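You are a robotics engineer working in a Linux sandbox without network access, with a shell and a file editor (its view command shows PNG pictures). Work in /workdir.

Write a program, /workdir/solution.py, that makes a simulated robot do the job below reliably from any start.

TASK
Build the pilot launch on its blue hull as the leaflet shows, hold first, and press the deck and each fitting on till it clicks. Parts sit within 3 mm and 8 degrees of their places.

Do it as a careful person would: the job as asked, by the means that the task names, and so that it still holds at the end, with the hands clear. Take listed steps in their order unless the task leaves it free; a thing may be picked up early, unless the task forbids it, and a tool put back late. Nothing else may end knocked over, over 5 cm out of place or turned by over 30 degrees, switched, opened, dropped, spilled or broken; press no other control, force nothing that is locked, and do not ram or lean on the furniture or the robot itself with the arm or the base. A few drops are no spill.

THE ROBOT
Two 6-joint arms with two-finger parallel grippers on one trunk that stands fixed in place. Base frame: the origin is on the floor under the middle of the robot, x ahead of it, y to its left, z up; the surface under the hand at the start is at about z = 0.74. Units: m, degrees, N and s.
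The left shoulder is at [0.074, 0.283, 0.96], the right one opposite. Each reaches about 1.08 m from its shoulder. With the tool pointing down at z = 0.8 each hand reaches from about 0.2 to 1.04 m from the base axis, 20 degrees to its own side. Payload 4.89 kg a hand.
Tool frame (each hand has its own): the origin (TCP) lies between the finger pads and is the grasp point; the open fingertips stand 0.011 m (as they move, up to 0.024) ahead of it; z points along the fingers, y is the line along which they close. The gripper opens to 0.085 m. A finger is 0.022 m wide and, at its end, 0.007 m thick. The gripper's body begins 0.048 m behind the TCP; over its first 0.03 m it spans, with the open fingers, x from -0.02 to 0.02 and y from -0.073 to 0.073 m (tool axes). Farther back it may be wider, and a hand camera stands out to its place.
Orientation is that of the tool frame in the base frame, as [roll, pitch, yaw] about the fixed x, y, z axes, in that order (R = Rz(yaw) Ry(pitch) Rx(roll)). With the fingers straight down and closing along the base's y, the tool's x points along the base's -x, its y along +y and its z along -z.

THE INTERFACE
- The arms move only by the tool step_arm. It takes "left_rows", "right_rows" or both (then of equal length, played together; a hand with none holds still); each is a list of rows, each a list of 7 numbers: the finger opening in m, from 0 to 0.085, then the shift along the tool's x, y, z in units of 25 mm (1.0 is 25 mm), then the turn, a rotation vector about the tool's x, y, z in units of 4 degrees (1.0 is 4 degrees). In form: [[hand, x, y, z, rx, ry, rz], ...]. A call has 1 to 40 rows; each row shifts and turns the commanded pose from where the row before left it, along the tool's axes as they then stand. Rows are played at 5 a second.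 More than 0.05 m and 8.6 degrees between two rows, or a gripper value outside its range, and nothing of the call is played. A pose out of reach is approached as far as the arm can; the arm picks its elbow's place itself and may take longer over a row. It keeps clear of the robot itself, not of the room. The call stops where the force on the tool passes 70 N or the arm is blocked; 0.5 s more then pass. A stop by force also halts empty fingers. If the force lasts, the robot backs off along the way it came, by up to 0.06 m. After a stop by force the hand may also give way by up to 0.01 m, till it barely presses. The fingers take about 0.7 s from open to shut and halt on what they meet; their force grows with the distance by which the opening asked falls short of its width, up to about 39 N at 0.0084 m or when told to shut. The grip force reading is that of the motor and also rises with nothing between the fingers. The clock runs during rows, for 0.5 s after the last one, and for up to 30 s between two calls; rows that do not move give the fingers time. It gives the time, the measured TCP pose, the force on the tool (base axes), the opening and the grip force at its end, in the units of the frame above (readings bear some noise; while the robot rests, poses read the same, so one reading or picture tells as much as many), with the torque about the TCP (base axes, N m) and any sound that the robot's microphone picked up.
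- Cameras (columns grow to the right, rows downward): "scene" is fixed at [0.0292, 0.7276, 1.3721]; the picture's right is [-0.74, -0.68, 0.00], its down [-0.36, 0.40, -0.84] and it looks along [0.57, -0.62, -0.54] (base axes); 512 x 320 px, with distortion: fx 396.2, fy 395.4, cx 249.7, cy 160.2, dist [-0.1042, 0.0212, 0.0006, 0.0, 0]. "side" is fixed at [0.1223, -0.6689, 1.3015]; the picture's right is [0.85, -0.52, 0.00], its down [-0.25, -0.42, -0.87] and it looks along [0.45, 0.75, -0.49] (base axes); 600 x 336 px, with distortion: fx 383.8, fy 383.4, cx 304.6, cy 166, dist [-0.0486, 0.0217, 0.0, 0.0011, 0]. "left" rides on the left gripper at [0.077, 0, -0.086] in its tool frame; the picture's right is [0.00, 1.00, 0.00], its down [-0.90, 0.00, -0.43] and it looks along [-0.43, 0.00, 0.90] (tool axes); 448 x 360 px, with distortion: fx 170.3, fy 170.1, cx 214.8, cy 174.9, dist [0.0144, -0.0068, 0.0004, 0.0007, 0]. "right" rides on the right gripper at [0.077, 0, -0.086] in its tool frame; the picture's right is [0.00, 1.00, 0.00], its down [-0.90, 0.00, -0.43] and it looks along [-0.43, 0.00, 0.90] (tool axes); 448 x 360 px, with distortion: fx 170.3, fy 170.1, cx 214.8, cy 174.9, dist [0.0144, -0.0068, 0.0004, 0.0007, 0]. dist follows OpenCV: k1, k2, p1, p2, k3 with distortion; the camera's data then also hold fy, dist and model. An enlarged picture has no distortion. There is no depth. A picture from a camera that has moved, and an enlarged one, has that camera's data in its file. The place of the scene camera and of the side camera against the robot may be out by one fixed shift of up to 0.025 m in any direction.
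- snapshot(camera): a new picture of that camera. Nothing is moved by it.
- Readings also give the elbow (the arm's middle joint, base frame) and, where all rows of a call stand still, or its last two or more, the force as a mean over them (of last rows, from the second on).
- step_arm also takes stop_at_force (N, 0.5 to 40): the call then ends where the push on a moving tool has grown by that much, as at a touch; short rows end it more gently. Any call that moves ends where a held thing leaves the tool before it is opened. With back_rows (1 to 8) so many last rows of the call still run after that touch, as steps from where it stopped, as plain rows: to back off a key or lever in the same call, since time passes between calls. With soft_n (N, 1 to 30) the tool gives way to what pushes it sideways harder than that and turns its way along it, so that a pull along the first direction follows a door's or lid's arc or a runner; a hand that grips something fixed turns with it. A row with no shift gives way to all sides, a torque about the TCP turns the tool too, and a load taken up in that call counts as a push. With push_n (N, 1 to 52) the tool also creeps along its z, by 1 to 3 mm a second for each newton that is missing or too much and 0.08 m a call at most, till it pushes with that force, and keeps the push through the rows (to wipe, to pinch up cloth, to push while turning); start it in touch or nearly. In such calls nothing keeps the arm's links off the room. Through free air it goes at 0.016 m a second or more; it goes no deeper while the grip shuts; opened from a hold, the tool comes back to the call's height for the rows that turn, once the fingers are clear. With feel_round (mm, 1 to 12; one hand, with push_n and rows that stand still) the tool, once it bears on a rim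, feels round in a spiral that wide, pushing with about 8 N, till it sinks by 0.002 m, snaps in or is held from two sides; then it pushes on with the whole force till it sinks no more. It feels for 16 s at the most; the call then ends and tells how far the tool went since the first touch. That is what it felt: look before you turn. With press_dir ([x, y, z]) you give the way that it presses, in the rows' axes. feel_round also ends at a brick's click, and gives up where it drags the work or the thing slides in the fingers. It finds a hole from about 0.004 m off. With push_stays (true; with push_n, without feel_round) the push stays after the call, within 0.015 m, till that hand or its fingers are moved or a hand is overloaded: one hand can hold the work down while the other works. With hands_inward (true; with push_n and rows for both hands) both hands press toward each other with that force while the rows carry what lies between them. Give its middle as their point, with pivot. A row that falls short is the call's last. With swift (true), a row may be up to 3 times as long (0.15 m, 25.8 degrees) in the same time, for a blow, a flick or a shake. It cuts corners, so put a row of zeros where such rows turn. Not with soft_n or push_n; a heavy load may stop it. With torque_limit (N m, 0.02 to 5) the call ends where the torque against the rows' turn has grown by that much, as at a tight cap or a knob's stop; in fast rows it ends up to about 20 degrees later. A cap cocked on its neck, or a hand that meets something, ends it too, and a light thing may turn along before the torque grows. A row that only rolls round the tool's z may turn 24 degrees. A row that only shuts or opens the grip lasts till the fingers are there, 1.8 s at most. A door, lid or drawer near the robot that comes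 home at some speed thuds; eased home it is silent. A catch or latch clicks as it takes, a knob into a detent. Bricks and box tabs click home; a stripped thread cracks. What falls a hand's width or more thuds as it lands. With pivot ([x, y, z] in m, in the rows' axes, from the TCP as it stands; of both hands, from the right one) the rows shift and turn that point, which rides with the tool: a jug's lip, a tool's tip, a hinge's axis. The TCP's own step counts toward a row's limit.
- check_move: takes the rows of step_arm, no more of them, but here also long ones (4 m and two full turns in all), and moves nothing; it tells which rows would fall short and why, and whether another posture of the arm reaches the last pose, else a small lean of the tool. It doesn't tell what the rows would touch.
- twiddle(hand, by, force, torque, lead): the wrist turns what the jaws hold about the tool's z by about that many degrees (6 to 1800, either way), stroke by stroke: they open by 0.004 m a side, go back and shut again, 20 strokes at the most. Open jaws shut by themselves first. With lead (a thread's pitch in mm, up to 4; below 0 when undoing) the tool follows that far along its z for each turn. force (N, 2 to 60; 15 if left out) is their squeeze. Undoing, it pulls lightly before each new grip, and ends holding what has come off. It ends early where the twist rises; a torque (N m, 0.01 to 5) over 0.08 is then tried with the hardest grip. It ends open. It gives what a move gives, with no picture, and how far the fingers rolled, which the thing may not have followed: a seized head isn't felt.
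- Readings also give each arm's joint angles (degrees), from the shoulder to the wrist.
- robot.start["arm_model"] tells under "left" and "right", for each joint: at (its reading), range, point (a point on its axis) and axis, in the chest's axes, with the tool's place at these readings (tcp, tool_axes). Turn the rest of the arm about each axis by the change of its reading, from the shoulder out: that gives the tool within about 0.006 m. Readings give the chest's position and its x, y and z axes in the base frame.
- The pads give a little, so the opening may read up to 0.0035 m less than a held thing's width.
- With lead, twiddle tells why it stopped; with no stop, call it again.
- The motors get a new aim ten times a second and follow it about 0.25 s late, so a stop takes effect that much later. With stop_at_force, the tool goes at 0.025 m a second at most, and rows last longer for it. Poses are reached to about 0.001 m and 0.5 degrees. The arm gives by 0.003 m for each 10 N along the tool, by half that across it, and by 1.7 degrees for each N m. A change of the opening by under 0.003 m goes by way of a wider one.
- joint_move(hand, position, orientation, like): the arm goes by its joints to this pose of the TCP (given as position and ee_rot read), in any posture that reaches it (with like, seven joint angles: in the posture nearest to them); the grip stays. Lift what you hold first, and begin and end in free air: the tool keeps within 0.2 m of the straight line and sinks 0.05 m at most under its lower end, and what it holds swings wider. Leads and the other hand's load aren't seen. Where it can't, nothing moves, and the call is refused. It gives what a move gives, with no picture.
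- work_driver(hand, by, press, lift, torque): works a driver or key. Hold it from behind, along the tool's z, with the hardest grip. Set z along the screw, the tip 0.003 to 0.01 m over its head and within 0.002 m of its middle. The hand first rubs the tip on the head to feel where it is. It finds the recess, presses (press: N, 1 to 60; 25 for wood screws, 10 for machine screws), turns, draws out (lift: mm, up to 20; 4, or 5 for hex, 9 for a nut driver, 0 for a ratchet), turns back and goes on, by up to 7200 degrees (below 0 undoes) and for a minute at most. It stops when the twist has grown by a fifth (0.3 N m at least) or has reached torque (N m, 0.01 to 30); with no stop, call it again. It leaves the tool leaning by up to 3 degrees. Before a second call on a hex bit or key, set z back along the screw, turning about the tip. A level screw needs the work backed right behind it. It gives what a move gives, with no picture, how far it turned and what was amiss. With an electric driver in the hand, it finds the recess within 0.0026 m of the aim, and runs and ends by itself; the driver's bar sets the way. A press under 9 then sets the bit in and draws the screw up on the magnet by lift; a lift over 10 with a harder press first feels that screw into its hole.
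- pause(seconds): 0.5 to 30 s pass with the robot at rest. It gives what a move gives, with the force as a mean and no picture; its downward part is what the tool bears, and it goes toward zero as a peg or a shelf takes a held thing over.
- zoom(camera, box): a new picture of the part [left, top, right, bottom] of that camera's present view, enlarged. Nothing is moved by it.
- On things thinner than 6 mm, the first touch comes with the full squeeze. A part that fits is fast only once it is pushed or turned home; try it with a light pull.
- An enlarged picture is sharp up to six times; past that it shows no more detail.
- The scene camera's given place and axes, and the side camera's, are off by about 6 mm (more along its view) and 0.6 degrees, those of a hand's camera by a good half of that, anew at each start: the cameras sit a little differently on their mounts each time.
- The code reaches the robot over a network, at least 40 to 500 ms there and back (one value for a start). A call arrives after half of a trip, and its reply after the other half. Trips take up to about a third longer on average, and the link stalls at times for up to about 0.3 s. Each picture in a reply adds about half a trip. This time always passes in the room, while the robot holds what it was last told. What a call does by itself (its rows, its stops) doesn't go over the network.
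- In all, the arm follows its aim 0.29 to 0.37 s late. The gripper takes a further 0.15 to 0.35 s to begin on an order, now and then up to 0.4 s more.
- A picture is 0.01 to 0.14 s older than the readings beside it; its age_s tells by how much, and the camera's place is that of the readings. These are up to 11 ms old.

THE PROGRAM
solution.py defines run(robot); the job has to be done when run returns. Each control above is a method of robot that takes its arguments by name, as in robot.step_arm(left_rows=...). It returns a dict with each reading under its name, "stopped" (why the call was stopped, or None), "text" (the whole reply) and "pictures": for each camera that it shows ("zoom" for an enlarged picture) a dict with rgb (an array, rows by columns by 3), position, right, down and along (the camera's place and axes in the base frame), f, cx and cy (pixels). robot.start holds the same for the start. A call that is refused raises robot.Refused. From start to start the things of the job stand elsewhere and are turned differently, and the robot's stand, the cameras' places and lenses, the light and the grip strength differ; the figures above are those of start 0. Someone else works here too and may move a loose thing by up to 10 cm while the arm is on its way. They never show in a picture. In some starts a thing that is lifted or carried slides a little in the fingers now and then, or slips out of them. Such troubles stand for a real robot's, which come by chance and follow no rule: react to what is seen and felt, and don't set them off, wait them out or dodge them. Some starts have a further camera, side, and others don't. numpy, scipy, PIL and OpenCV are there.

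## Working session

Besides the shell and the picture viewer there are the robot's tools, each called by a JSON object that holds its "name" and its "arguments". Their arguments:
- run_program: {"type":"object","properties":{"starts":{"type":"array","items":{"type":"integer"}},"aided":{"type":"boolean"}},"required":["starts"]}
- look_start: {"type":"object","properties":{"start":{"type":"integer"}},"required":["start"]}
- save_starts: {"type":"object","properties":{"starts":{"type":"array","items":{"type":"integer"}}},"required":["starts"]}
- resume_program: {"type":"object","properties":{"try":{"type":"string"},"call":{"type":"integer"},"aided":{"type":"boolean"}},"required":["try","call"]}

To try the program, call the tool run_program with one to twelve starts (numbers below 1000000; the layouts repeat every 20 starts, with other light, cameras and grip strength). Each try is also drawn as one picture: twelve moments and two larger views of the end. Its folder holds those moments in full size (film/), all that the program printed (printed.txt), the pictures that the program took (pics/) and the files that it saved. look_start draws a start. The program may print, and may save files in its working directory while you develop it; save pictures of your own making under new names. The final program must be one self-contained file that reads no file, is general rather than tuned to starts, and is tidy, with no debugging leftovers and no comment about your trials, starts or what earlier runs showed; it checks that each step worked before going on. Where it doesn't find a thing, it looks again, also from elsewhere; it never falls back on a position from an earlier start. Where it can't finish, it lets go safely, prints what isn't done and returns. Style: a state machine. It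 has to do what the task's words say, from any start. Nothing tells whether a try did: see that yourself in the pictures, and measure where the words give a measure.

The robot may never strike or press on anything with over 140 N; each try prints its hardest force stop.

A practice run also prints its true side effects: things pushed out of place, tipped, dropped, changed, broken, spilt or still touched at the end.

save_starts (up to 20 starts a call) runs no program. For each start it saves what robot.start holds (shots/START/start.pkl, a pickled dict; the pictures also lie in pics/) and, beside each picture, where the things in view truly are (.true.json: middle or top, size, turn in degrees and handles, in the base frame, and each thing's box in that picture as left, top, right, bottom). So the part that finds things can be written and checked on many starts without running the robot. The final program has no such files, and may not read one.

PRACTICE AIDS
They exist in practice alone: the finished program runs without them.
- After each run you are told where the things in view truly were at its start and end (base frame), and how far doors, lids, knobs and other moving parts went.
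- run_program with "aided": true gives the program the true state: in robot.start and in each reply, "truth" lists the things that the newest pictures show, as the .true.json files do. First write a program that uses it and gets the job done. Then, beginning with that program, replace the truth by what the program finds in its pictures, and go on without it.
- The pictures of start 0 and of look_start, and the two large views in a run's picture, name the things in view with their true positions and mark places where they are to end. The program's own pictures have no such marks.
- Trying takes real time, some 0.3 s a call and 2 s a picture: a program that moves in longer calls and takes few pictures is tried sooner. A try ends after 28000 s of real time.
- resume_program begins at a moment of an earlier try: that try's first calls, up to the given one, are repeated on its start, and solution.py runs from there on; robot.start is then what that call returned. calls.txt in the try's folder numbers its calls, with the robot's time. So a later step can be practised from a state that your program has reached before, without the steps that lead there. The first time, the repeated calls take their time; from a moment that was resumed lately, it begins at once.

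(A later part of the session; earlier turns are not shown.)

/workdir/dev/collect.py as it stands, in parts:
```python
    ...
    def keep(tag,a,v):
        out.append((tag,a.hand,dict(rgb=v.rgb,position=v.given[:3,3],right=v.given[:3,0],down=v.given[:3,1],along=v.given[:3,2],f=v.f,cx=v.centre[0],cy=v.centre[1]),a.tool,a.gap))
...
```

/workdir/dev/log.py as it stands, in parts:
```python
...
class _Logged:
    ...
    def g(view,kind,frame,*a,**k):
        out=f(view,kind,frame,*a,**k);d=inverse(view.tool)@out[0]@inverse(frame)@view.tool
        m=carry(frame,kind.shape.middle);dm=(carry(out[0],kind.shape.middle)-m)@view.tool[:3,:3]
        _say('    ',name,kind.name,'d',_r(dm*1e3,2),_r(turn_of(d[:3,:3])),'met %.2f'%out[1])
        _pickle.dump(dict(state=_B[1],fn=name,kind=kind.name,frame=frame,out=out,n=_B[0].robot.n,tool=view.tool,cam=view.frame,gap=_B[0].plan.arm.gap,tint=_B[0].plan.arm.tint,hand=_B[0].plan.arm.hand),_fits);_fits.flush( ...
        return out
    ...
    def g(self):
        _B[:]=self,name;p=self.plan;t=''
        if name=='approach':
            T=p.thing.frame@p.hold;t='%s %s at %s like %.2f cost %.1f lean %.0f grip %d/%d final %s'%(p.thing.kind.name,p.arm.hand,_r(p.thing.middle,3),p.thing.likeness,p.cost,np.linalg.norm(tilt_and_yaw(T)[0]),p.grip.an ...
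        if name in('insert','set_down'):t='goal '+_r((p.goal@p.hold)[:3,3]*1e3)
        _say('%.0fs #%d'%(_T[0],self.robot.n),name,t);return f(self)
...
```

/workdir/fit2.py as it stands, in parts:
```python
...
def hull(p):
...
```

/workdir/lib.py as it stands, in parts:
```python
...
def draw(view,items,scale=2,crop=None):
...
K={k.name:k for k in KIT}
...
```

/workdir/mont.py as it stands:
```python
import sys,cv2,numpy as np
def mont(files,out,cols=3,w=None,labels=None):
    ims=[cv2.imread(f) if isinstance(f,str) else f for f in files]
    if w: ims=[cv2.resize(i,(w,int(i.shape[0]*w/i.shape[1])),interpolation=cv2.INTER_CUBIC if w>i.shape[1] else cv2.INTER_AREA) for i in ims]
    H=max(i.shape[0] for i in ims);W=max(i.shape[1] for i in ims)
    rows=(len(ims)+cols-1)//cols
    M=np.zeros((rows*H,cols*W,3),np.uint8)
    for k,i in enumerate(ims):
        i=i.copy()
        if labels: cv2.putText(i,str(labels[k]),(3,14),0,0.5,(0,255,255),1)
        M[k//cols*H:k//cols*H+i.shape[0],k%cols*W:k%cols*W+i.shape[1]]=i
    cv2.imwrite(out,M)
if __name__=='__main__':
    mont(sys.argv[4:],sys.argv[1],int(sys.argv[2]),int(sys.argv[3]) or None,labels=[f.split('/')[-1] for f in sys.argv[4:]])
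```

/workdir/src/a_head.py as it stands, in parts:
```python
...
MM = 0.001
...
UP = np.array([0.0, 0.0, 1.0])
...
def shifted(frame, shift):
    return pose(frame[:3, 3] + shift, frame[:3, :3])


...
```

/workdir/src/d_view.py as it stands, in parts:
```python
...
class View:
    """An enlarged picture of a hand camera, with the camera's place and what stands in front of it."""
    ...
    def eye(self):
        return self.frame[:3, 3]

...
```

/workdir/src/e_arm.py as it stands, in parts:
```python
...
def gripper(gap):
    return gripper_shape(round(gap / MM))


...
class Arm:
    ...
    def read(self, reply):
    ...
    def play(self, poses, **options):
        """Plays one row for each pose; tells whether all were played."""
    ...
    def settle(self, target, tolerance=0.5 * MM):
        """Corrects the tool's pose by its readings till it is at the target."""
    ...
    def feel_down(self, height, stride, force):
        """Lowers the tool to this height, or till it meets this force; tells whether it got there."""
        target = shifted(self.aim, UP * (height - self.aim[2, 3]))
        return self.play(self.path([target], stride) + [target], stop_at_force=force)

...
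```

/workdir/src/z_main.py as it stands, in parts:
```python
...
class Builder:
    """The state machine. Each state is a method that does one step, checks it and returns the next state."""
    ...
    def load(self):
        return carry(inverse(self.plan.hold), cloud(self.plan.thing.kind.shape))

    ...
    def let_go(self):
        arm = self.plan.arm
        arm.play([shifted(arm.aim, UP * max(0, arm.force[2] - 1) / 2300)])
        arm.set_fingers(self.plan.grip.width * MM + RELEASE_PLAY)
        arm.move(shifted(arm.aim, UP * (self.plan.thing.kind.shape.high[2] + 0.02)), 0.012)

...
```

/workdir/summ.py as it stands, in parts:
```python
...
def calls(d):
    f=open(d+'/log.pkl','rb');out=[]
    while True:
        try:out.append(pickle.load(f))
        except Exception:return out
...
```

```bash
cd /workdir && python3 - <<'EOF'
from summ import *
for d in('runs/012_start0','runs/012_start15'):
    L=calls(d);print(d)
    for n,(name,kw,r) in enumerate(L):
        if n and 'heard' in r['text']:
            h='left' if 'left_rows' in kw else 'right'
            print(n,r['time_s'],{k:v for k,v in kw.items() if 'rows' not in k and k!='press_dir'},np.round(np.array(r[h+'_position'])*1e3,1),r[h+'_contact_force'],r[h+'_moment'],[l[:70] for l in r['text'].split('\n') if l.startswith(('heard','stopped'))],r.get('heard'))
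EOF
cat runs/012_start0/calls.txt | sed -n 340,352p | cut -c1-250; ls runs/012_start0
```

```text
runs/012_start0
176 250.0 {'stop_at_force': 8} [609.7 135.5 850.7] [-1.8, 0.5, -0.3] [-0.01, -0.04, 0.02] ['heard: snap', 'stopped in row 10 (left hand): the force on the tool changed by as muc'] snap
196 282.2 {'stop_at_force': 8} [575.3 242.6 838. ] [0.6, 1.3, 0.7] [0.02, -0.03, 0.0] ['heard: snap', 'stopped in row 14 (left hand): the force on the tool changed by as muc'] snap
214 312.3 {'stop_at_force': 8} [645.5 242.1 837.9] [-0.2, 1.8, 0.1] [0.02, 0.02, 0.0] ['heard: snap', 'stopped in row 15 (left hand): the force on the tool changed by as muc'] snap
234 344.4 {'stop_at_force': 8} [574.2 -29.9 837.8] [0.4, 0.7, 0.4] [0.01, -0.02, -0.02] ['heard: snap', 'stopped in row 15 (left hand): the force on the tool changed by as muc'] snap
254 377.0 {'stop_at_force': 8} [644.1 -30.1 837.9] [0.1, 0.8, 0.6] [0.0, 0.02, 0.04] ['heard: snap', 'stopped in row 16 (left hand): the force on the tool changed by as muc'] snap
275 418.1 {'stop_at_force': 8} [609.1 -56.2 840. ] [0.5, 0.1, -0.1] [-0.08, -0.03, 0.03] ['heard: snap', 'stopped in row 13 (right hand): the force on the tool changed by as mu'] snap
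297 457.8 {'stop_at_force': 8} [609.6 222.3 836.8] [-1.3, -0.3, -0.2] [-0.02, 0.0, -0.03] ['heard: snap', 'stopped in row 16 (right hand): the force on the tool changed by as mu'] snap
349 551.2 {'stop_at_force': 8} [609.6 179.1 849.9] [0.4, 0.0, 0.9] [-0.04, -0.08, 0.01] ['heard: snap, pop', 'stopped in row 16 (left hand): the force on the tool changed by as muc'] snap, pop
373 591.8 {'stop_at_force': 8} [609.3  30.6 849.9] [-1.2, 0.4, -0.4] [0.02, -0.22, 0.11] ['heard: snap, snap', 'stopped in row 12 (left hand): the force on the tool changed by as muc'] snap, snap
375 594.3 {} [609.6  30.  850. ] [-1.0, 0.0, 0.8] [0.0, 0.0, 0.01] ['heard: pop'] pop
391 627.9 {'stop_at_force': 8} [609.1 134.7 872. ] [0.7, -0.3, 0.4] [0.09, -0.04, 0.03] ['heard: snap, snap', 'stopped in row 16 (right hand): the force on the tool changed by as mu'] snap, snap
412 662.9 {'stop_at_force': 8} [610.4  88.4 876.2] [-0.9, 0.3, 1.0] [0.03, -0.01, -0.02] ['heard: snap, pop', 'stopped in row 16 (right hand): the force on the tool changed by as mu'] snap, pop
431 698.5 {'stop_at_force': 8} [609.6  42.7 873.5] [-1.7, -0.7, 5.7] [0.01, 0.19, 0.0] ['heard: snap'] snap
450 732.6 {'push_n': 18} [610.3  44.7 895.3] [-3.0, -1.1, 18.4] [-0.12, 0.14, 0.0] ['heard: pop, pop'] pop, pop
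452 752.0 {} [608.7  44.  922.3] [-1.0, 0.4, -1.0] [0.02, 0.01, 0.0] ['heard: snap'] snap
457 760.7 {'stop_at_force': 8} [609.6  44.9 897.2] [-0.3, -0.5, 1.9] [-0.02, 0.02, 0.01] ['heard: pop, snap', 'stopped in row 15 (right hand): the force on the tool changed by as mu'] pop, snap
476 794.1 {'stop_at_force': 8} [610.   29.6 909.9] [0.4, 0.5, 0.4] [-0.05, 0.01, 0.01] ['heard: snap', 'stopped in row 16 (right hand): the force on the tool changed by as mu'] snap
497 830.8 {'stop_at_force': 8} [609.7  56.6 909.8] [-0.8, -0.8, 0.7] [0.02, 0.03, -0.02] ['heard: snap', 'stopped in row 15 (right hand): the force on the tool changed by as mu'] snap
runs/012_start15
209 314.0 {'stop_at_force': 8} [609.   83.8 844.8] [0.3, 0.6, -2.6] [0.16, -0.07, 0.0] ['heard: snap', 'stopped in row 14 (left hand): the force on the tool changed by as muc'] snap
238 358.6 {'stop_at_force': 8} [575.8 191.7 837.7] [0.1, -1.1, 1.7] [0.01, 0.02, 0.0] ['heard: snap', 'stopped in row 15 (left hand): the force on the tool changed by as muc'] snap
260 392.6 {'stop_at_force': 8} [645.7 191.1 838.1] [0.0, 0.8, 0.0] [-0.03, -0.06, 0.04] ['heard: snap', 'stopped in row 15 (left hand): the force on the tool changed by as muc'] snap
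287 435.9 {'stop_at_force': 8} [575.6 -83.7 840. ] [-0.8, -0.2, 1.6] [0.02, 0.02, -0.01] ['heard: snap', 'stopped in row 14 (left hand): the force on the tool changed by as muc'] snap
314 481.4 {'stop_at_force': 8} [645.  -84.1 839.4] [0.1, -0.1, 0.0] [-0.01, 0.05, 0.01] ['heard: snap', 'stopped in row 16 (left hand): the force on the tool changed by as muc'] snap
337 525.3 {'stop_at_force': 8} [ 609.8 -107.3  837. ] [-2.0, -0.5, 7.3] [-0.02, 0.04, 0.02] ['heard: snap'] snap
363 568.4 {'stop_at_force': 8} [609.6 171.1 836.1] [-0.1, -4.1, 7.0] [-0.08, 0.12, 0.02] ['heard: snap'] snap
392 620.9 {'stop_at_force': 8} [609.6 128.2 849.9] [0.2, -0.3, 1.5] [-0.07, 0.02, -0.02] ['heard: snap, pop', 'stopped in row 16 (left hand): the force on the tool changed by as muc'] snap, pop
421 671.2 {'stop_at_force': 8} [609.7   4.3 848.2] [0.0, -0.5, 0.2] [0.01, -0.05, 0.02] ['heard: snap, snap', 'stopped in row 16 (right hand): the force on the tool changed by as mu'] snap, snap
442 707.2 {'stop_at_force': 8} [610.5  85.6 871.1] [0.1, 0.4, -0.2] [0.1, 0.05, 0.02] ['heard: snap, pop', 'stopped in row 15 (right hand): the force on the tool changed by as mu'] snap, pop
470 751.9 {'stop_at_force': 8} [610.1  35.9 873.7] [-1.5, -1.0, 6.1] [-0.04, 0.05, 0.0] ['heard: snap'] snap
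493 792.8 {'stop_at_force': 8} [609.5  -7.3 873.4] [0.3, -0.7, 0.8] [0.01, 0.04, -0.02] ['heard: snap', 'stopped in row 16 (right hand): the force on the tool changed by as mu'] snap
515 829.3 {'stop_at_force': 8} [609.9  -5.5 896.3] [-0.6, -0.6, 0.4] [0.0, -0.03, 0.02] ['heard: snap, pop, pop', 'stopped in row 14 (right hand): the force on the tool changed by as mu'] snap, pop, pop
540 870.1 {'stop_at_force': 8} [609.8 -20.2 910.1] [-0.2, 0.6, 1.6] [0.03, 0.01, -0.01] ['heard: snap, snap, snap', 'stopped in row 16 (right hand): the force on the tool changed by as mu'] snap, snap, snap
562 907.9 {'stop_at_force': 8} [609.3   7.3 909.9] [0.5, 0.8, 1.2] [0.01, 0.03, -0.01] ['heard: snap, pop', 'stopped in row 15 (right hand): the force on the tool changed by as mu'] snap, pop
340 534.1 s step_arm
341 534.1 s zoom
342 536.4 s step_arm
343 541.4 s step_arm
344 541.4 s zoom
345 543.4 s step_arm
346 544.7 s step_arm
347 546.1 s step_arm
348 547.4 s step_arm
349 551.2 s step_arm
350 552.1 s step_arm
351 553.9 s step_arm
352 555.8 s step_arm
calls.txt
events.txt
film
film.png
fits.pkl
log.pkl
pics
printed.txt
solution.py
```

```bash
cd /workdir && cat > solution.py <<'EOF'
import numpy as np
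def run(robot):
    h='left';g=[0]
    def step(mm,tag='',rows=None,**kw):
        r=robot.step_arm(**{h+'_rows':rows or [[g[0],0,0,mm/25,0,0,0],[g[0],0,0,0,0,0,0],[g[0],0,0,0,0,0,0]]},**kw)
        f=r.get(h+'_mean force') or r[h+'_contact_force']
        print(tag,'%.1f'%(r[h+'_position'][2]*1e3),np.round(f,1).tolist(),r.get('heard') or '',(r['stopped'] or '')[:60]);return f[2]
    step(8)
    for k in range(26):
        if step(.6,'dn')>24:break
    for k in range(22):
        if step(-1,'up')<-14:break
    for k in range(16):
        if step(1.2,'dn')>14:break
EOF
```

```text
(no output)
```

{"name": "resume_program", "arguments": {"try": "012_start0", "call": 348}}

```text
start 0: the program ran to its end; ended at 621 s after 65 calls; force stops 0; side effects: launch leaflet is still touched; picture: runs/013_start0/film.png
truly, at the start (base frame, m): steering servo middle [0.71, 0.348, 0.753], turned 55.0 degrees; launch motor middle [0.505, 0.391, 0.75], turned 17.0 degrees; launch battery middle [0.779, 0.429, 0.75], turned 20.0 degrees; trim weight middle [0.374, 0.089, 0.748], turned -43.0 degrees; main deck middle [0.457, 0.182, 0.758], turned -87.0 degrees; deck bollard middle [0.758, 0.128, 0.75], turned 122.0 degrees; deck bollard middle [0.382, 0.314, 0.75], turned -32.0 degrees; deck bollard middle [0.722, 0.226, 0.75], turned 5.0 degrees; deck bollard middle [0.583, 0.399, 0.75], turned -102.0 degrees; towing post middle [0.818, -0.26, 0.753], turned -165.0 degrees; anchor winch middle [0.386, -0.239, 0.753], turned -45.0 degrees; launch cabin middle [0.486, 0.013, 0.756], turned 116.0 degrees; life raft middle [0.727, 0.051, 0.753], turned -96.0 degrees; mushroom vent middle [0.425, -0.081, 0.75], turned -154.0 degrees; smoke stack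 middle [0.488, -0.145, 0.757], turned -118.0 degrees; wheelhouse middle [0.75, -0.17, 0.756], turned -105.0 degrees
truly, at the end (base frame, m): steering servo middle [0.61, 0.171, 0.789], turned -89.0 degrees; launch motor middle [0.61, 0.128, 0.786], turned -90.0 degrees; launch battery middle [0.61, 0.066, 0.786], turned -90.0 degrees; trim weight middle [0.61, 0.017, 0.784], turned -90.0 degrees; main deck middle [0.61, 0.094, 0.83], turned -90.0 degrees; deck bollard middle [0.686, -0.024, 0.751], turned 65.0 degrees; deck bollard middle [0.382, 0.314, 0.75], turned -32.0 degrees; deck bollard middle [0.588, -0.034, 0.817], turned -100.0 degrees; deck bollard middle [0.581, 0.23, 0.817], turned -136.0 degrees; towing post middle [0.61, 0.222, 0.824], turned -75.0 degrees; anchor winch middle [0.61, -0.058, 0.823], turned 90.0 degrees; launch cabin middle [0.486, 0.013, 0.756], turned 116.0 degrees; life raft middle [0.727, 0.053, 0.753], turned -95.0 degrees; mushroom vent middle [0.425, -0.081, 0.75], turned -154.0 degrees; smoke stack middle [0.488, -0.145, 0.757], turned -118.0 degrees; wheelhouse middle [0.75, -0.17, 0.756], turned -105.0 degrees
 883.7 [-3.4, 0.6, 5.6]  
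dn 883.6 [-4.1, 0.3, 6.0]  
dn 883.6 [-4.3, -0.2, 6.6]  
dn 883.4 [-5.0, -0.3, 7.5]  
dn 883.4 [-4.8, -0.4, 7.6]  
dn 883.1 [-6.0, -0.1, 9.0]  
dn 882.6 [-5.6, -0.8, 8.4]  
dn 882.1 [-5.8, -0.8, 9.5]  
dn 882.0 [-5.7, -0.9, 9.3]  
dn 882.1 [-6.8, 0.4, 10.2]  
dn 881.7 [-6.6, -1.1, 11.2]  
dn 881.3 [-7.4, -0.6, 11.5]  
dn 881.1 [-7.3, -0.7, 11.8]  
dn 880.9 [-8.5, -0.1, 13.2]  
dn 880.8 [-8.2, -0.7, 13.0]  
dn 879.5 [-8.7, -0.3, 14.0]  
dn 879.2 [-8.6, 0.1, 14.0]  
dn 879.2 [-8.2, -0.1, 13.6]  
dn 878.4 [-8.0, -1.1, 13.9]  
dn 878.5 [-10.2, -1.3, 15.4]  
dn 878.4 [-9.9, -1.5, 15.7]  
dn 878.1 [-10.4, -2.2, 15.8]  
dn 877.9 [-10.2, -2.5, 16.1]  
dn 877.7 [-10.8, -2.1, 17.7]  
dn 877.6 [-10.3, -1.9, 17.2]  
dn 877.5 [-11.7, -1.4, 18.5]  
dn 876.8 [-11.2, -2.1, 19.5]  
up 876.8 [-12.0, -1.2, 18.5]  
up 876.7 [-10.1, -2.2, 16.6]  
up 876.5 [-7.6, -1.1, 13.2]  
up 876.7 [-8.0, -1.7, 13.3]  
up 876.6 [-6.7, -1.4, 11.8]  
up 876.9 [-5.2, -0.7, 9.9]  
up 877.0 [-5.3, -1.0, 8.9]  
up 877.2 [-4.3, -0.9, 7.8]  
up 876.9 [-3.1, -0.8, 5.3]  
up 877.0 [-2.7, -0.7, 4.2]  
up 877.5 [-2.5, -1.2, 3.0]  
up 877.7 [-1.7, -1.1, 2.8]  
up 878.2 [-1.7, -1.2, 1.8]  
up 878.7 [-1.4, -0.8, 0.7]  
up 879.4 [-1.3, 0.4, 0.5]  
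up 879.6 [-1.3, 0.5, 0.4]  
up 881.6 [-1.2, 0.1, -0.0]  
up 882.8 [-1.2, 0.0, -0.2]  
up 884.1 [-1.2, -0.3, 0.1]  
up 884.9 [-1.2, 0.2, -0.1]  
up 886.2 [-1.0, 0.0, 0.2]  
up 886.2 [-1.3, 0.1, -0.0]  
dn 885.8 [-1.5, 0.4, 0.8]  
dn 885.0 [-1.8, -0.0, 2.1]  
dn 884.6 [-2.0, 1.0, 3.3]  
dn 883.9 [-2.3, 0.0, 4.3]  
dn 883.3 [-2.4, 0.3, 4.1]  
dn 881.9 [-2.4, 0.7, 4.2]  
dn 880.7 [-2.4, 0.5, 4.2]  
dn 879.9 [-2.6, 0.1, 4.3]  
dn 878.6 [-2.5, -0.0, 4.4]  
dn 877.2 [-2.8, -0.1, 4.5]  
dn 876.2 [-2.5, 0.6, 4.7]  
dn 875.9 [-3.5, -0.1, 6.3]  
dn 875.6 [-4.9, 0.4, 7.6]  
dn 875.1 [-5.0, 0.4, 8.8]  
dn 874.5 [-6.0, 0.3, 9.3]  
dn 874.2 [-7.3, 0.7, 11.1]
```

```bash
cd /workdir && cat > dev/probe.py <<'EOF'


_keep=('deck','life raft','cabin','wheelhouse','roof')
_init=Builder.__init__
_choose=Builder.choose
def _ch(self):
    self.places=[p for p in self.places if p[0].name in _keep];return _choose(self)
Builder.choose=_ch
def _insert(self):
    plan=self.plan;arm,kind,goal=plan.arm,plan.thing.kind,plan.goal@plan.hold
    arm.settle(shifted(goal,UP*(arm.tool[2,3]-goal[2,3])),MM);arm.feel_down(goal[2,3]+0.010,0.005,5);arm.settle(shifted(goal,0.010*UP))
    arm.feel_down(goal[2,3]+0.002,MM,2)
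    top={610:26,}.get(round(self.hull[0,3]*1000),14) if self.hull[1,3]>0.07 else 14
    o=[]
    def step(mm):
        arm.sounds.clear();t=shifted(arm.aim,-mm*MM*UP);arm.play([t]*3)
        o.append('%.1f:%.0f%s'%((arm.tool[2,3]-goal[2,3])*1e3,arm.force[2],''.join(arm.sounds).replace('heard: ','=').upper()));return arm.force[2]
    for k in range(22):
        if step(.8)>top:break
    o.append('UP')
    for k in range(16):
        if step(-1.3)<-7 or arm.tool[2,3]-goal[2,3]>.003:break
    o.append('DN')
    for k in range(10):
        if step(1.3)>7:break
    o.append('UP')
    for k in range(6):
        if step(-1.3)<2.5:break
    arm.sounds.clear();self.let_go();o.append('letgo '+''.join(arm.sounds))
    print(kind.name,' '.join(o))
    return self.inspect
Builder.insert=_insert
EOF
cat src/*.py dev/probe.py dev/log.py > solution.py
```

```text
(no output)
```

{"name": "run_program", "arguments": {"starts": [15,20]}}

```text
start 15: the program ran to its end; ended at 480 s after 356 calls; force stops 0; side effects: none; picture: runs/014_start15/film.png
truly, at the start (base frame, m): steering servo middle [0.569, 0.431, 0.753], turned 59.0 degrees; launch motor middle [0.45, 0.25, 0.75], turned -14.0 degrees; launch battery middle [0.41, 0.412, 0.75], turned 34.0 degrees; trim weight middle [0.5, 0.376, 0.748], turned -53.0 degrees; main deck middle [0.474, 0.085, 0.758], turned -98.0 degrees; deck bollard middle [0.558, 0.327, 0.75], turned 128.0 degrees; deck bollard middle [0.591, 0.377, 0.75], turned -26.0 degrees; deck bollard middle [0.363, 0.321, 0.75], turned -167.0 degrees; deck bollard middle [0.548, 0.371, 0.75], turned 27.0 degrees; towing post middle [0.713, -0.253, 0.753], turned 82.0 degrees; anchor winch middle [0.785, -0.335, 0.753],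 turned 144.0 degrees; launch cabin middle [0.508, -0.237, 0.756], turned 0.0 degrees; life raft middle [0.478, -0.083, 0.753], turned -53.0 degrees; mushroom vent middle [0.792, -0.157, 0.75], turned 173.0 degrees; smoke stack middle [0.75, -0.163, 0.757], turned 68.0 degrees; wheelhouse middle [0.655, -0.319, 0.756], turned -54.0 degrees
truly, at the end (base frame, m): steering servo middle [0.569, 0.431, 0.753], turned 59.0 degrees; launch motor middle [0.45, 0.25, 0.75], turned -14.0 degrees; launch battery middle [0.41, 0.412, 0.75], turned 34.0 degrees; trim weight middle [0.5, 0.376, 0.748], turned -53.0 degrees; main deck middle [0.61, 0.045, 0.829], turned -90.0 degrees; deck bollard middle [0.558, 0.327, 0.75], turned 128.0 degrees; deck bollard middle [0.591, 0.377, 0.75], turned -26.0 degrees; deck bollard middle [0.363, 0.321, 0.75], turned -167.0 degrees; deck bollard middle [0.548, 0.371, 0.75], turned 27.0 degrees; towing post middle [0.713, -0.253, 0.753], turned 82.0 degrees; anchor winch middle [0.785, -0.335, 0.753], turned 144.0 degrees; launch cabin middle [0.61, 0.005, 0.837], turned -90.0 degrees; life raft middle [0.61, 0.129, 0.833], turned -90.0 degrees; mushroom vent middle [0.792, -0.157, 0.75], turned 173.0 degrees; smoke stack middle [0.75, -0.163, 0.757], turned 68.0 degrees; wheelhouse middle [0.61, -0.007, 0.864], turned -90.0 degrees
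deck 2.1:1 1.1:0=SNAP 1.1:2 1.1:5 1.1:5 1.1:7 1.1:9 1.1:12 1.1:14 1.1:14 1.1:17 UP 1.1:16 1.1:12 1.1:10 1.1:8 1.1:3 1.1:0 1.1:-2 2.3:-4 3.7:-5 DN 2.4:-5 2.3:-4 1.2:-3 1.0:1 1.0:4 1.0:7 1.0:11 UP 1.0:9 1.0:7 1.0:2 letgo 
life raft 4.2:-0 2.9:0 2.1:-0 1.2:1 1.2:1 -0.1:1=SNAP -0.2:3 -0.2:5 -0.2:7 -0.3:9=POP -0.3:12 -0.3:12 -0.3:14 -0.3:16 UP -0.3:16 -0.3:11 -0.3:7 -0.3:5 -0.3:2 1.1:0 1.9:-0 3.3:-1 DN 2.1:-0 1.4:0 0.2:1 0.0:4 -0.1:7 UP 0.0:3 0.2:1 letgo 
cabin 1.2:0 0.4:0=SNAP, SNAP 0.4:3 0.4:4 0.4:7 0.4:9 0.4:9 0.4:11 0.3:13=POP 0.3:15 UP 0.3:13 0.3:11 0.3:7 0.3:5 0.3:0 1.4:-1 2.0:-1 2.9:-1 4.5:-1 DN 3.1:-1 2.4:-1 1.4:-0 1.0:2 0.5:4 0.5:7 UP 0.5:5 0.6:1 letgo 
wheelhouse 1.5:1 0.7:1=SNAP 0.6:2 0.6:5=POP, SNAP 0.6:5 0.5:7 0.5:9 0.4:11=POP 0.4:11 0.4:13 0.4:16 UP 0.4:13 0.4:11 0.5:7=SNAP 0.5:5 0.6:3 0.6:1 2.1:-1 4.0:-1 DN 2.1:1 1.6:1 0.5:3 0.5:4 0.4:7 0.4:9 UP 0.4:7 0.4:5 0.5:3 0.6:1 letgo 
roof 3.8:0 3.9:-0 2.7:-0 1.7:-0 1.3:1 0.9:2 0.2:2=SNAP 0.1:3 0.1:5 0.1:7 -0.0:9 -0.0:11 -0.0:11 -0.1:13=POP -0.0:15 UP -0.0:13 -0.0:11=POP, SNAP -0.0:7 0.1:5 -0.0:1 1.3:1 1.7:-1 3.0:-0 4.8:-0 DN 3.7:-0 2.4:-0 1.0:1 0.3:2 0.3:4 0.2:6 0.2:9 UP 0.2:7 0.3:5 0.3:3 1.3:-0 letgo 
The pilot launch is built.
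sim 480 s, cpu 10 s

start 20: the program ran to its end; ended at 584 s after 422 calls; force stops 0; side effects: none; picture: runs/014_start20/film.png
truly, at the start (base frame, m): steering servo middle [0.71, 0.348, 0.753], turned 55.0 degrees; launch motor middle [0.505, 0.391, 0.75], turned 17.0 degrees; launch battery middle [0.779, 0.429, 0.75], turned 20.0 degrees; trim weight middle [0.374, 0.089, 0.748], turned -43.0 degrees; main deck middle [0.457, 0.182, 0.758], turned -87.0 degrees; deck bollard middle [0.758, 0.128, 0.75], turned 122.0 degrees; deck bollard middle [0.382, 0.314, 0.75], turned -32.0 degrees; deck bollard middle [0.722, 0.226, 0.75], turned 5.0 degrees; deck bollard middle [0.583, 0.399, 0.75], turned -102.0 degrees; towing post middle [0.818, -0.26, 0.753], turned -165.0 degrees; anchor winch middle [0.386, -0.239, 0.753], turned -45.0 degrees; launch cabin middle [0.486, 0.013, 0.756], turned 116.0 degrees; life raft middle [0.727, 0.051, 0.753], turned -96.0 degrees; mushroom vent middle [0.425, -0.081, 0.75], turned -154.0 degrees; smoke stack middle [0.488, -0.145, 0.757], turned -118.0 degrees; wheelhouse middle [0.75, -0.17, 0.756], turned -105.0 degrees
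truly, at the end (base frame, m): steering servo middle [0.71, 0.348, 0.753], turned 55.0 degrees; launch motor middle [0.505, 0.391, 0.75], turned 17.0 degrees; launch battery middle [0.779, 0.429, 0.75], turned 20.0 degrees; trim weight middle [0.374, 0.089, 0.748], turned -43.0 degrees; main deck middle [0.61, 0.095, 0.829], turned -90.0 degrees; deck bollard middle [0.758, 0.128, 0.75], turned 122.0 degrees; deck bollard middle [0.382, 0.314, 0.75], turned -32.0 degrees; deck bollard middle [0.722, 0.226, 0.75], turned 5.0 degrees; deck bollard middle [0.583, 0.399, 0.75], turned -102.0 degrees; towing post middle [0.818, -0.26, 0.753], turned -165.0 degrees; anchor winch middle [0.386, -0.239, 0.753], turned -45.0 degrees; launch cabin middle [0.61, 0.055, 0.837], turned -90.0 degrees; life raft middle [0.61, 0.179, 0.833], turned 90.0 degrees; mushroom vent middle [0.425, -0.081, 0.75], turned -154.0 degrees; smoke stack middle [0.488, -0.145, 0.757], turned -118.0 degrees; wheelhouse middle [0.61, 0.043, 0.863], turned -90.0 degrees
deck 4.7:0 3.1:-0 1.9:-0 1.9:-1 1.2:0 1.0:2 0.1:3=SNAP 0.1:3 0.1:5 0.1:7 0.1:10 0.1:12 0.1:12 0.1:14 0.1:16 0.1:19 0.1:19 -0.0:22 -0.0:24 -0.0:26 -0.0:26 -0.0:29 UP -0.0:26 -0.0:23 -0.0:21 -0.0:19 -0.0:14 -0.0:12 -0.0:10 -0.0:6 0.1:3 0.1:0 0.5:-4 1.8:-5 2.7:-5 4.5:-5 DN 2.7:-5 1.9:-5 0.5:-4 -0.0:-2 -0.1:1 -0.1:5 -0.2:7 UP -0.1:5 -0.1:3 -0.1:0 letgo 
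life raft 3.6:-0 2.9:-0 1.7:-0 1.1:0 0.6:1 -0.3:1=SNAP -0.3:2 -0.3:5 -0.4:7 -0.4:7 -0.4:10=POP -0.4:12 -0.4:14 -0.4:16 -0.4:16 -0.5:19 -0.5:21 -0.5:23 -0.5:25 -0.5:25 -0.5:27 UP -0.5:26 -0.5:23 -0.5:19 -0.5:16 -0.5:14 -0.5:12 -0.5:7 -0.5:5 -0.5:3 0.3:-0 1.0:-0 2.6:-1 3.7:-1 DN 2.5:-1 2.0:-1 0.9:-0 0.1:2 -0.9:4 -0.9:7 UP -0.9:5 -0.9:3 0.2:-0 letgo 
cabin 4.8:2 4.8:2 4.6:4 4.6:6 4.5:7 4.3:8 3.8:9 3.4:10 3.0:10 1.3:10=SNAP 1.2:8 1.1:10 1.1:13 1.1:15 1.1:15 1.0:17 0.9:18=POP 0.9:21 0.9:23 0.9:23 0.8:25 0.8:28 UP 0.8:25 0.8:22 0.8:19 0.9:17 0.9:15 0.9:11 0.9:8 0.9:6 0.9:3 0.7:0 1.4:-1 2.9:-1 4.1:-1 DN 2.8:-1 1.7:0 1.0:1 0.7:2 0.6:7 UP 0.6:5 0.8:1 letgo 
wheelhouse 3.8:-0 2.8:-0 2.8:-0 1.2:0 0.8:1 -0.2:0=SNAP, POP -0.2:2=SNAP -0.3:4 -0.3:5 -0.3:7 -0.4:9 -0.4:11=POP -0.5:13 -0.4:13 -0.4:14 -0.4:17=SNAP -0.4:18=POP -0.4:19 -0.4:21 -0.4:23 -0.4:23 -0.4:25 UP -0.4:23=SNAP -0.4:21=POP -0.4:19 -0.4:15 -0.4:13 -0.4:11 -0.4:8 -0.3:5=SNAP -0.2:3 -0.2:1 1.1:-0 2.1:-1 4.2:-1 DN 2.3:0 1.6:0 -0.2:2 -0.2:2 -0.3:7 -0.3:9 UP -0.3:7 -0.3:5 -0.1:1 letgo 
roof 1.2:0 0.4:1=SNAP 0.3:2 0.2:4=POP, SNAP 0.2:5 0.2:7 0.2:9 0.2:8 -0.1:10=POP, POP -0.1:13 -0.1:14 -0.1:15 -0.1:16 -0.2:18 -0.2:20 -0.1:22=SNAP -0.2:22=POP -0.3:24 -0.3:27 UP -0.3:24 -0.3:22 -0.3:19 -0.1:17=SNAP -0.2:14=POP -0.1:11=SNAP -0.1:9 0.0:7 -0.1:5 0.0:1 1.3:0 1.9:-1 4.1:-0 DN 2.8:-0 1.1:0 0.5:2 0.0:4 0.0:6 -0.1:9 UP 0.0:7 0.0:5 0.0:1 letgo 
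The pilot launch is built.
sim 584 s, cpu 10 s
```

```bash
cd /workdir && python3 - <<'EOF'
from summ import *
for d in('runs/014_start15','runs/014_start20'):
    L=calls(d);ev=open(d+'/events.txt').read()
    ins=[int(m) for m in re.findall(r'#(\d+) insert',ev)];end=[int(m) for m in re.findall(r'#(\d+) inspect',ev)]
    for a,b in zip(ins,end):
        print(d[-2:],a,b);o=[]
        z0=min(L[n][2][('left' if 'left_rows' in L[n][1] else 'right')+'_position'][2] for n in range(a+1,b))
        for n in range(a+1,b):
            name,kw,r=L[n];h='left' if 'left_rows' in kw else 'right';F=r.get(h+'_mean force') or r[h+'_contact_force'];z=(r[h+'_position'][2]-z0)*1e3
            if F[2]<.5 and (1.5<z<12):o.append('%d z%.1f F%.1f,%.1f,%.2f'%(n,z,*F))
        print('   ',' | '.join(o))
EOF
```

```text
15 94 133
    95 z10.9 F-0.9,0.6,-0.70 | 96 z10.4 F-0.2,0.1,-0.90 | 97 z9.6 F-0.1,-0.0,-1.11 | 98 z9.3 F0.2,0.3,-0.86 | 99 z10.1 F-0.0,-0.1,-0.85 | 100 z2.7 F-0.4,0.1,-0.20 | 119 z2.4 F-0.1,-0.3,-3.83 | 120 z3.8 F0.1,-0.2,-4.70 | 121 z2.5 F-0.3,0.4,-4.60 | 122 z2.4 F0.2,0.7,-3.87
15 148 186
    149 z8.7 F0.1,1.1,0.20 | 150 z10.9 F0.0,0.0,0.03 | 151 z11.1 F-0.3,0.1,-0.25 | 152 z8.9 F0.0,-0.2,-0.23 | 153 z11.1 F0.0,0.1,-0.18 | 154 z4.4 F0.7,-1.5,-1.10 | 155 z4.5 F0.7,-0.2,-0.09 | 156 z3.2 F0.1,-0.3,0.26 | 157 z2.4 F-0.6,-1.3,-0.12 | 175 z2.2 F0.5,-0.1,-0.12 | 176 z3.6 F0.4,-0.0,-0.84 | 177 z2.4 F0.3,-0.3,-0.41 | 178 z1.7 F1.0,-1.8,0.05
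15 201 239
    204 z10.6 F-0.2,0.2,-1.30 | 205 z9.6 F0.2,0.0,-0.61 | 206 z9.9 F-0.0,-0.0,-0.31 | 207 z9.8 F0.1,0.1,-0.42 | 208 z9.5 F0.0,0.0,-0.44 | 226 z1.7 F-0.3,-0.1,-0.99 | 227 z2.6 F0.1,-0.2,-1.03 | 228 z4.2 F0.3,0.1,-1.38 | 229 z2.8 F0.1,0.1,-1.04 | 230 z2.1 F0.1,0.0,-1.30
15 254 293
    256 z9.5 F1.3,-0.8,-0.10 | 257 z9.3 F0.0,-0.2,-0.01 | 258 z9.3 F0.0,-0.3,-0.19 | 259 z10.1 F-0.0,-0.1,-0.54 | 260 z9.2 F0.2,0.1,-0.26 | 261 z1.6 F-0.4,0.7,-0.90 | 279 z1.7 F-0.3,2.8,-0.57 | 280 z3.6 F-0.3,1.4,-0.96
15 308 352
    310 z10.4 F-0.6,0.1,-1.00 | 311 z9.2 F0.1,0.2,-0.51 | 312 z10.8 F-0.1,0.1,0.27 | 313 z9.8 F-0.0,0.2,0.14 | 315 z3.9 F-0.1,-0.3,0.17 | 316 z4.0 F-0.1,-0.1,-0.21 | 317 z2.8 F-0.1,-0.1,-0.10 | 318 z1.8 F0.2,-0.0,-0.02 | 336 z1.8 F-0.1,-0.4,-0.71 | 337 z3.1 F0.2,-0.3,-0.26 | 338 z4.9 F-0.1,0.1,-0.38 | 339 z3.8 F0.2,-0.2,-0.28 | 340 z2.5 F0.1,-0.1,-0.29
20 94 148
    95 z10.6 F-0.2,0.3,-0.40 | 96 z9.7 F-0.2,0.1,-0.99 | 97 z10.0 F-0.0,0.1,-0.79 | 98 z10.2 F0.0,-0.1,-1.07 | 99 z4.9 F-1.0,0.2,-0.70 | 100 z4.9 F-0.2,-0.3,0.03 | 101 z3.3 F-0.5,-0.3,-0.11 | 102 z2.1 F-0.2,-0.1,-0.44 | 103 z2.1 F0.1,0.2,-0.52 | 133 z2.0 F0.1,0.1,-4.79 | 134 z2.9 F0.1,0.1,-5.22 | 135 z4.7 F-0.1,-0.0,-4.85 | 136 z2.9 F0.0,-0.2,-5.05 | 137 z2.1 F0.3,0.1,-5.02
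20 177 226
    178 z10.1 F0.0,0.0,0.10 | 179 z11.2 F-0.2,-0.1,-0.11 | 180 z4.1 F0.1,0.8,-0.50 | 181 z4.5 F0.7,0.3,-0.27 | 182 z3.8 F0.3,0.1,-0.02 | 183 z2.6 F0.1,0.1,-0.19 | 184 z2.0 F0.2,-0.1,0.17 | 212 z1.9 F-0.2,0.1,-0.30 | 213 z3.5 F-0.3,-0.2,-1.06 | 214 z4.6 F0.1,-1.1,-1.29 | 215 z3.4 F0.5,-0.2,-0.94 | 216 z2.9 F0.1,-0.1,-0.96 | 217 z1.8 F-0.1,0.1,-0.36
20 237 288
    239 z9.6 F-0.4,0.1,-0.04 | 240 z9.5 F0.5,0.2,-0.05 | 241 z9.8 F0.3,0.5,0.29 | 277 z2.5 F0.0,0.2,-1.29 | 278 z3.7 F0.3,0.1,-1.40 | 279 z2.4 F0.1,-0.1,-1.17
20 304 357
    305 z10.3 F0.0,0.5,0.20 | 306 z11.0 F0.0,-0.1,-0.19 | 307 z9.9 F0.1,0.1,0.01 | 308 z11.0 F0.1,0.2,-0.03 | 309 z10.9 F-0.1,0.0,-0.16 | 311 z4.3 F-0.2,0.9,-0.29 | 312 z3.3 F0.1,0.2,-0.21 | 313 z3.3 F-0.1,0.1,-0.21 | 314 z1.7 F-0.0,0.0,0.04 | 343 z1.6 F-0.1,0.8,-0.40 | 344 z2.6 F-0.1,1.5,-1.17 | 345 z4.7 F0.2,2.0,-0.90 | 346 z2.8 F-0.2,1.9,0.10 | 347 z2.1 F-0.1,2.3,0.18
20 368 418
    370 z10.3 F-0.1,0.1,0.12 | 371 z9.8 F-0.4,0.4,0.12 | 372 z10.8 F0.0,0.2,-0.10 | 373 z10.7 F-0.4,0.1,-0.16 | 374 z2.2 F1.1,-0.9,-0.60 | 375 z1.5 F-0.3,0.0,0.39 | 404 z1.6 F0.1,-0.0,0.27 | 405 z2.2 F0.1,0.2,-0.51 | 406 z4.4 F-0.3,0.2,-0.26 | 407 z3.1 F-0.1,0.1,-0.36
```

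```bash
cd /workdir && cat >> lib.py <<'EOF'

def stream(f):
    f=open(f,'rb');out=[]
    while True:
        try:out.append(pickle.load(f))
        except Exception:return out
def fits(d,keep=lambda e:True):
    L=stream(d+'/log.pkl');out=[]
    for e in stream(d+'/fits.pkl'):
        if not keep(e):continue
        v=View(L[e['n']][2]['pictures']['zoom'],e['tool'],np.eye(4),[(gripper(e['gap']),e['tool'])]);v.frame=e['cam'];e['view']=v;e['k']=K[e['kind']];e['run']=d[5:];out.append(e)
    return out
EOF
python3 - <<'EOF'
from lib import *
E=fits('runs/012_start7')[:4]+[e for d in('runs/012_start15','runs/012_start0') for e in fits(d,lambda e:e['kind'] in('trim weight','battery','wheelhouse') and e['state'] in('approach','grasp'))]
E=[e for i,e in enumerate(E) if i==0 or e['n']!=E[i-1]['n']]
mont([draw(e['view'],[(e['k'].shape,e['out'][0])],1) for e in E],'pics/a.png',4,labels=['%s %s %.2f'%(e['run'],e['state'],e['out'][1]) for e in E])
from summ import *
for d in('runs/014_start15','runs/014_start20'):
    print([(n,r['heard']) for n,(a,b,r) in enumerate(calls(d)) if r.get('heard')])
EOF
```

```text
[(102, 'snap'), (160, 'snap'), (164, 'pop'), (211, 'snap, snap'), (218, 'pop'), (263, 'snap'), (265, 'pop, snap'), (269, 'pop'), (275, 'snap'), (321, 'snap'), (328, 'pop'), (331, 'pop, snap')]
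[(106, 'snap'), (186, 'snap'), (191, 'pop'), (238, 'snap'), (253, 'snap'), (260, 'pop'), (316, 'snap, pop'), (317, 'snap'), (322, 'pop'), (326, 'snap'), (327, 'pop'), (333, 'snap'), (334, 'pop'), (340, 'snap'), (376, 'snap'), (378, 'pop, snap'), (383, 'pop, pop'), (390, 'snap'), (391, 'pop'), (397, 'snap'), (398, 'pop'), (399, 'snap')]
```

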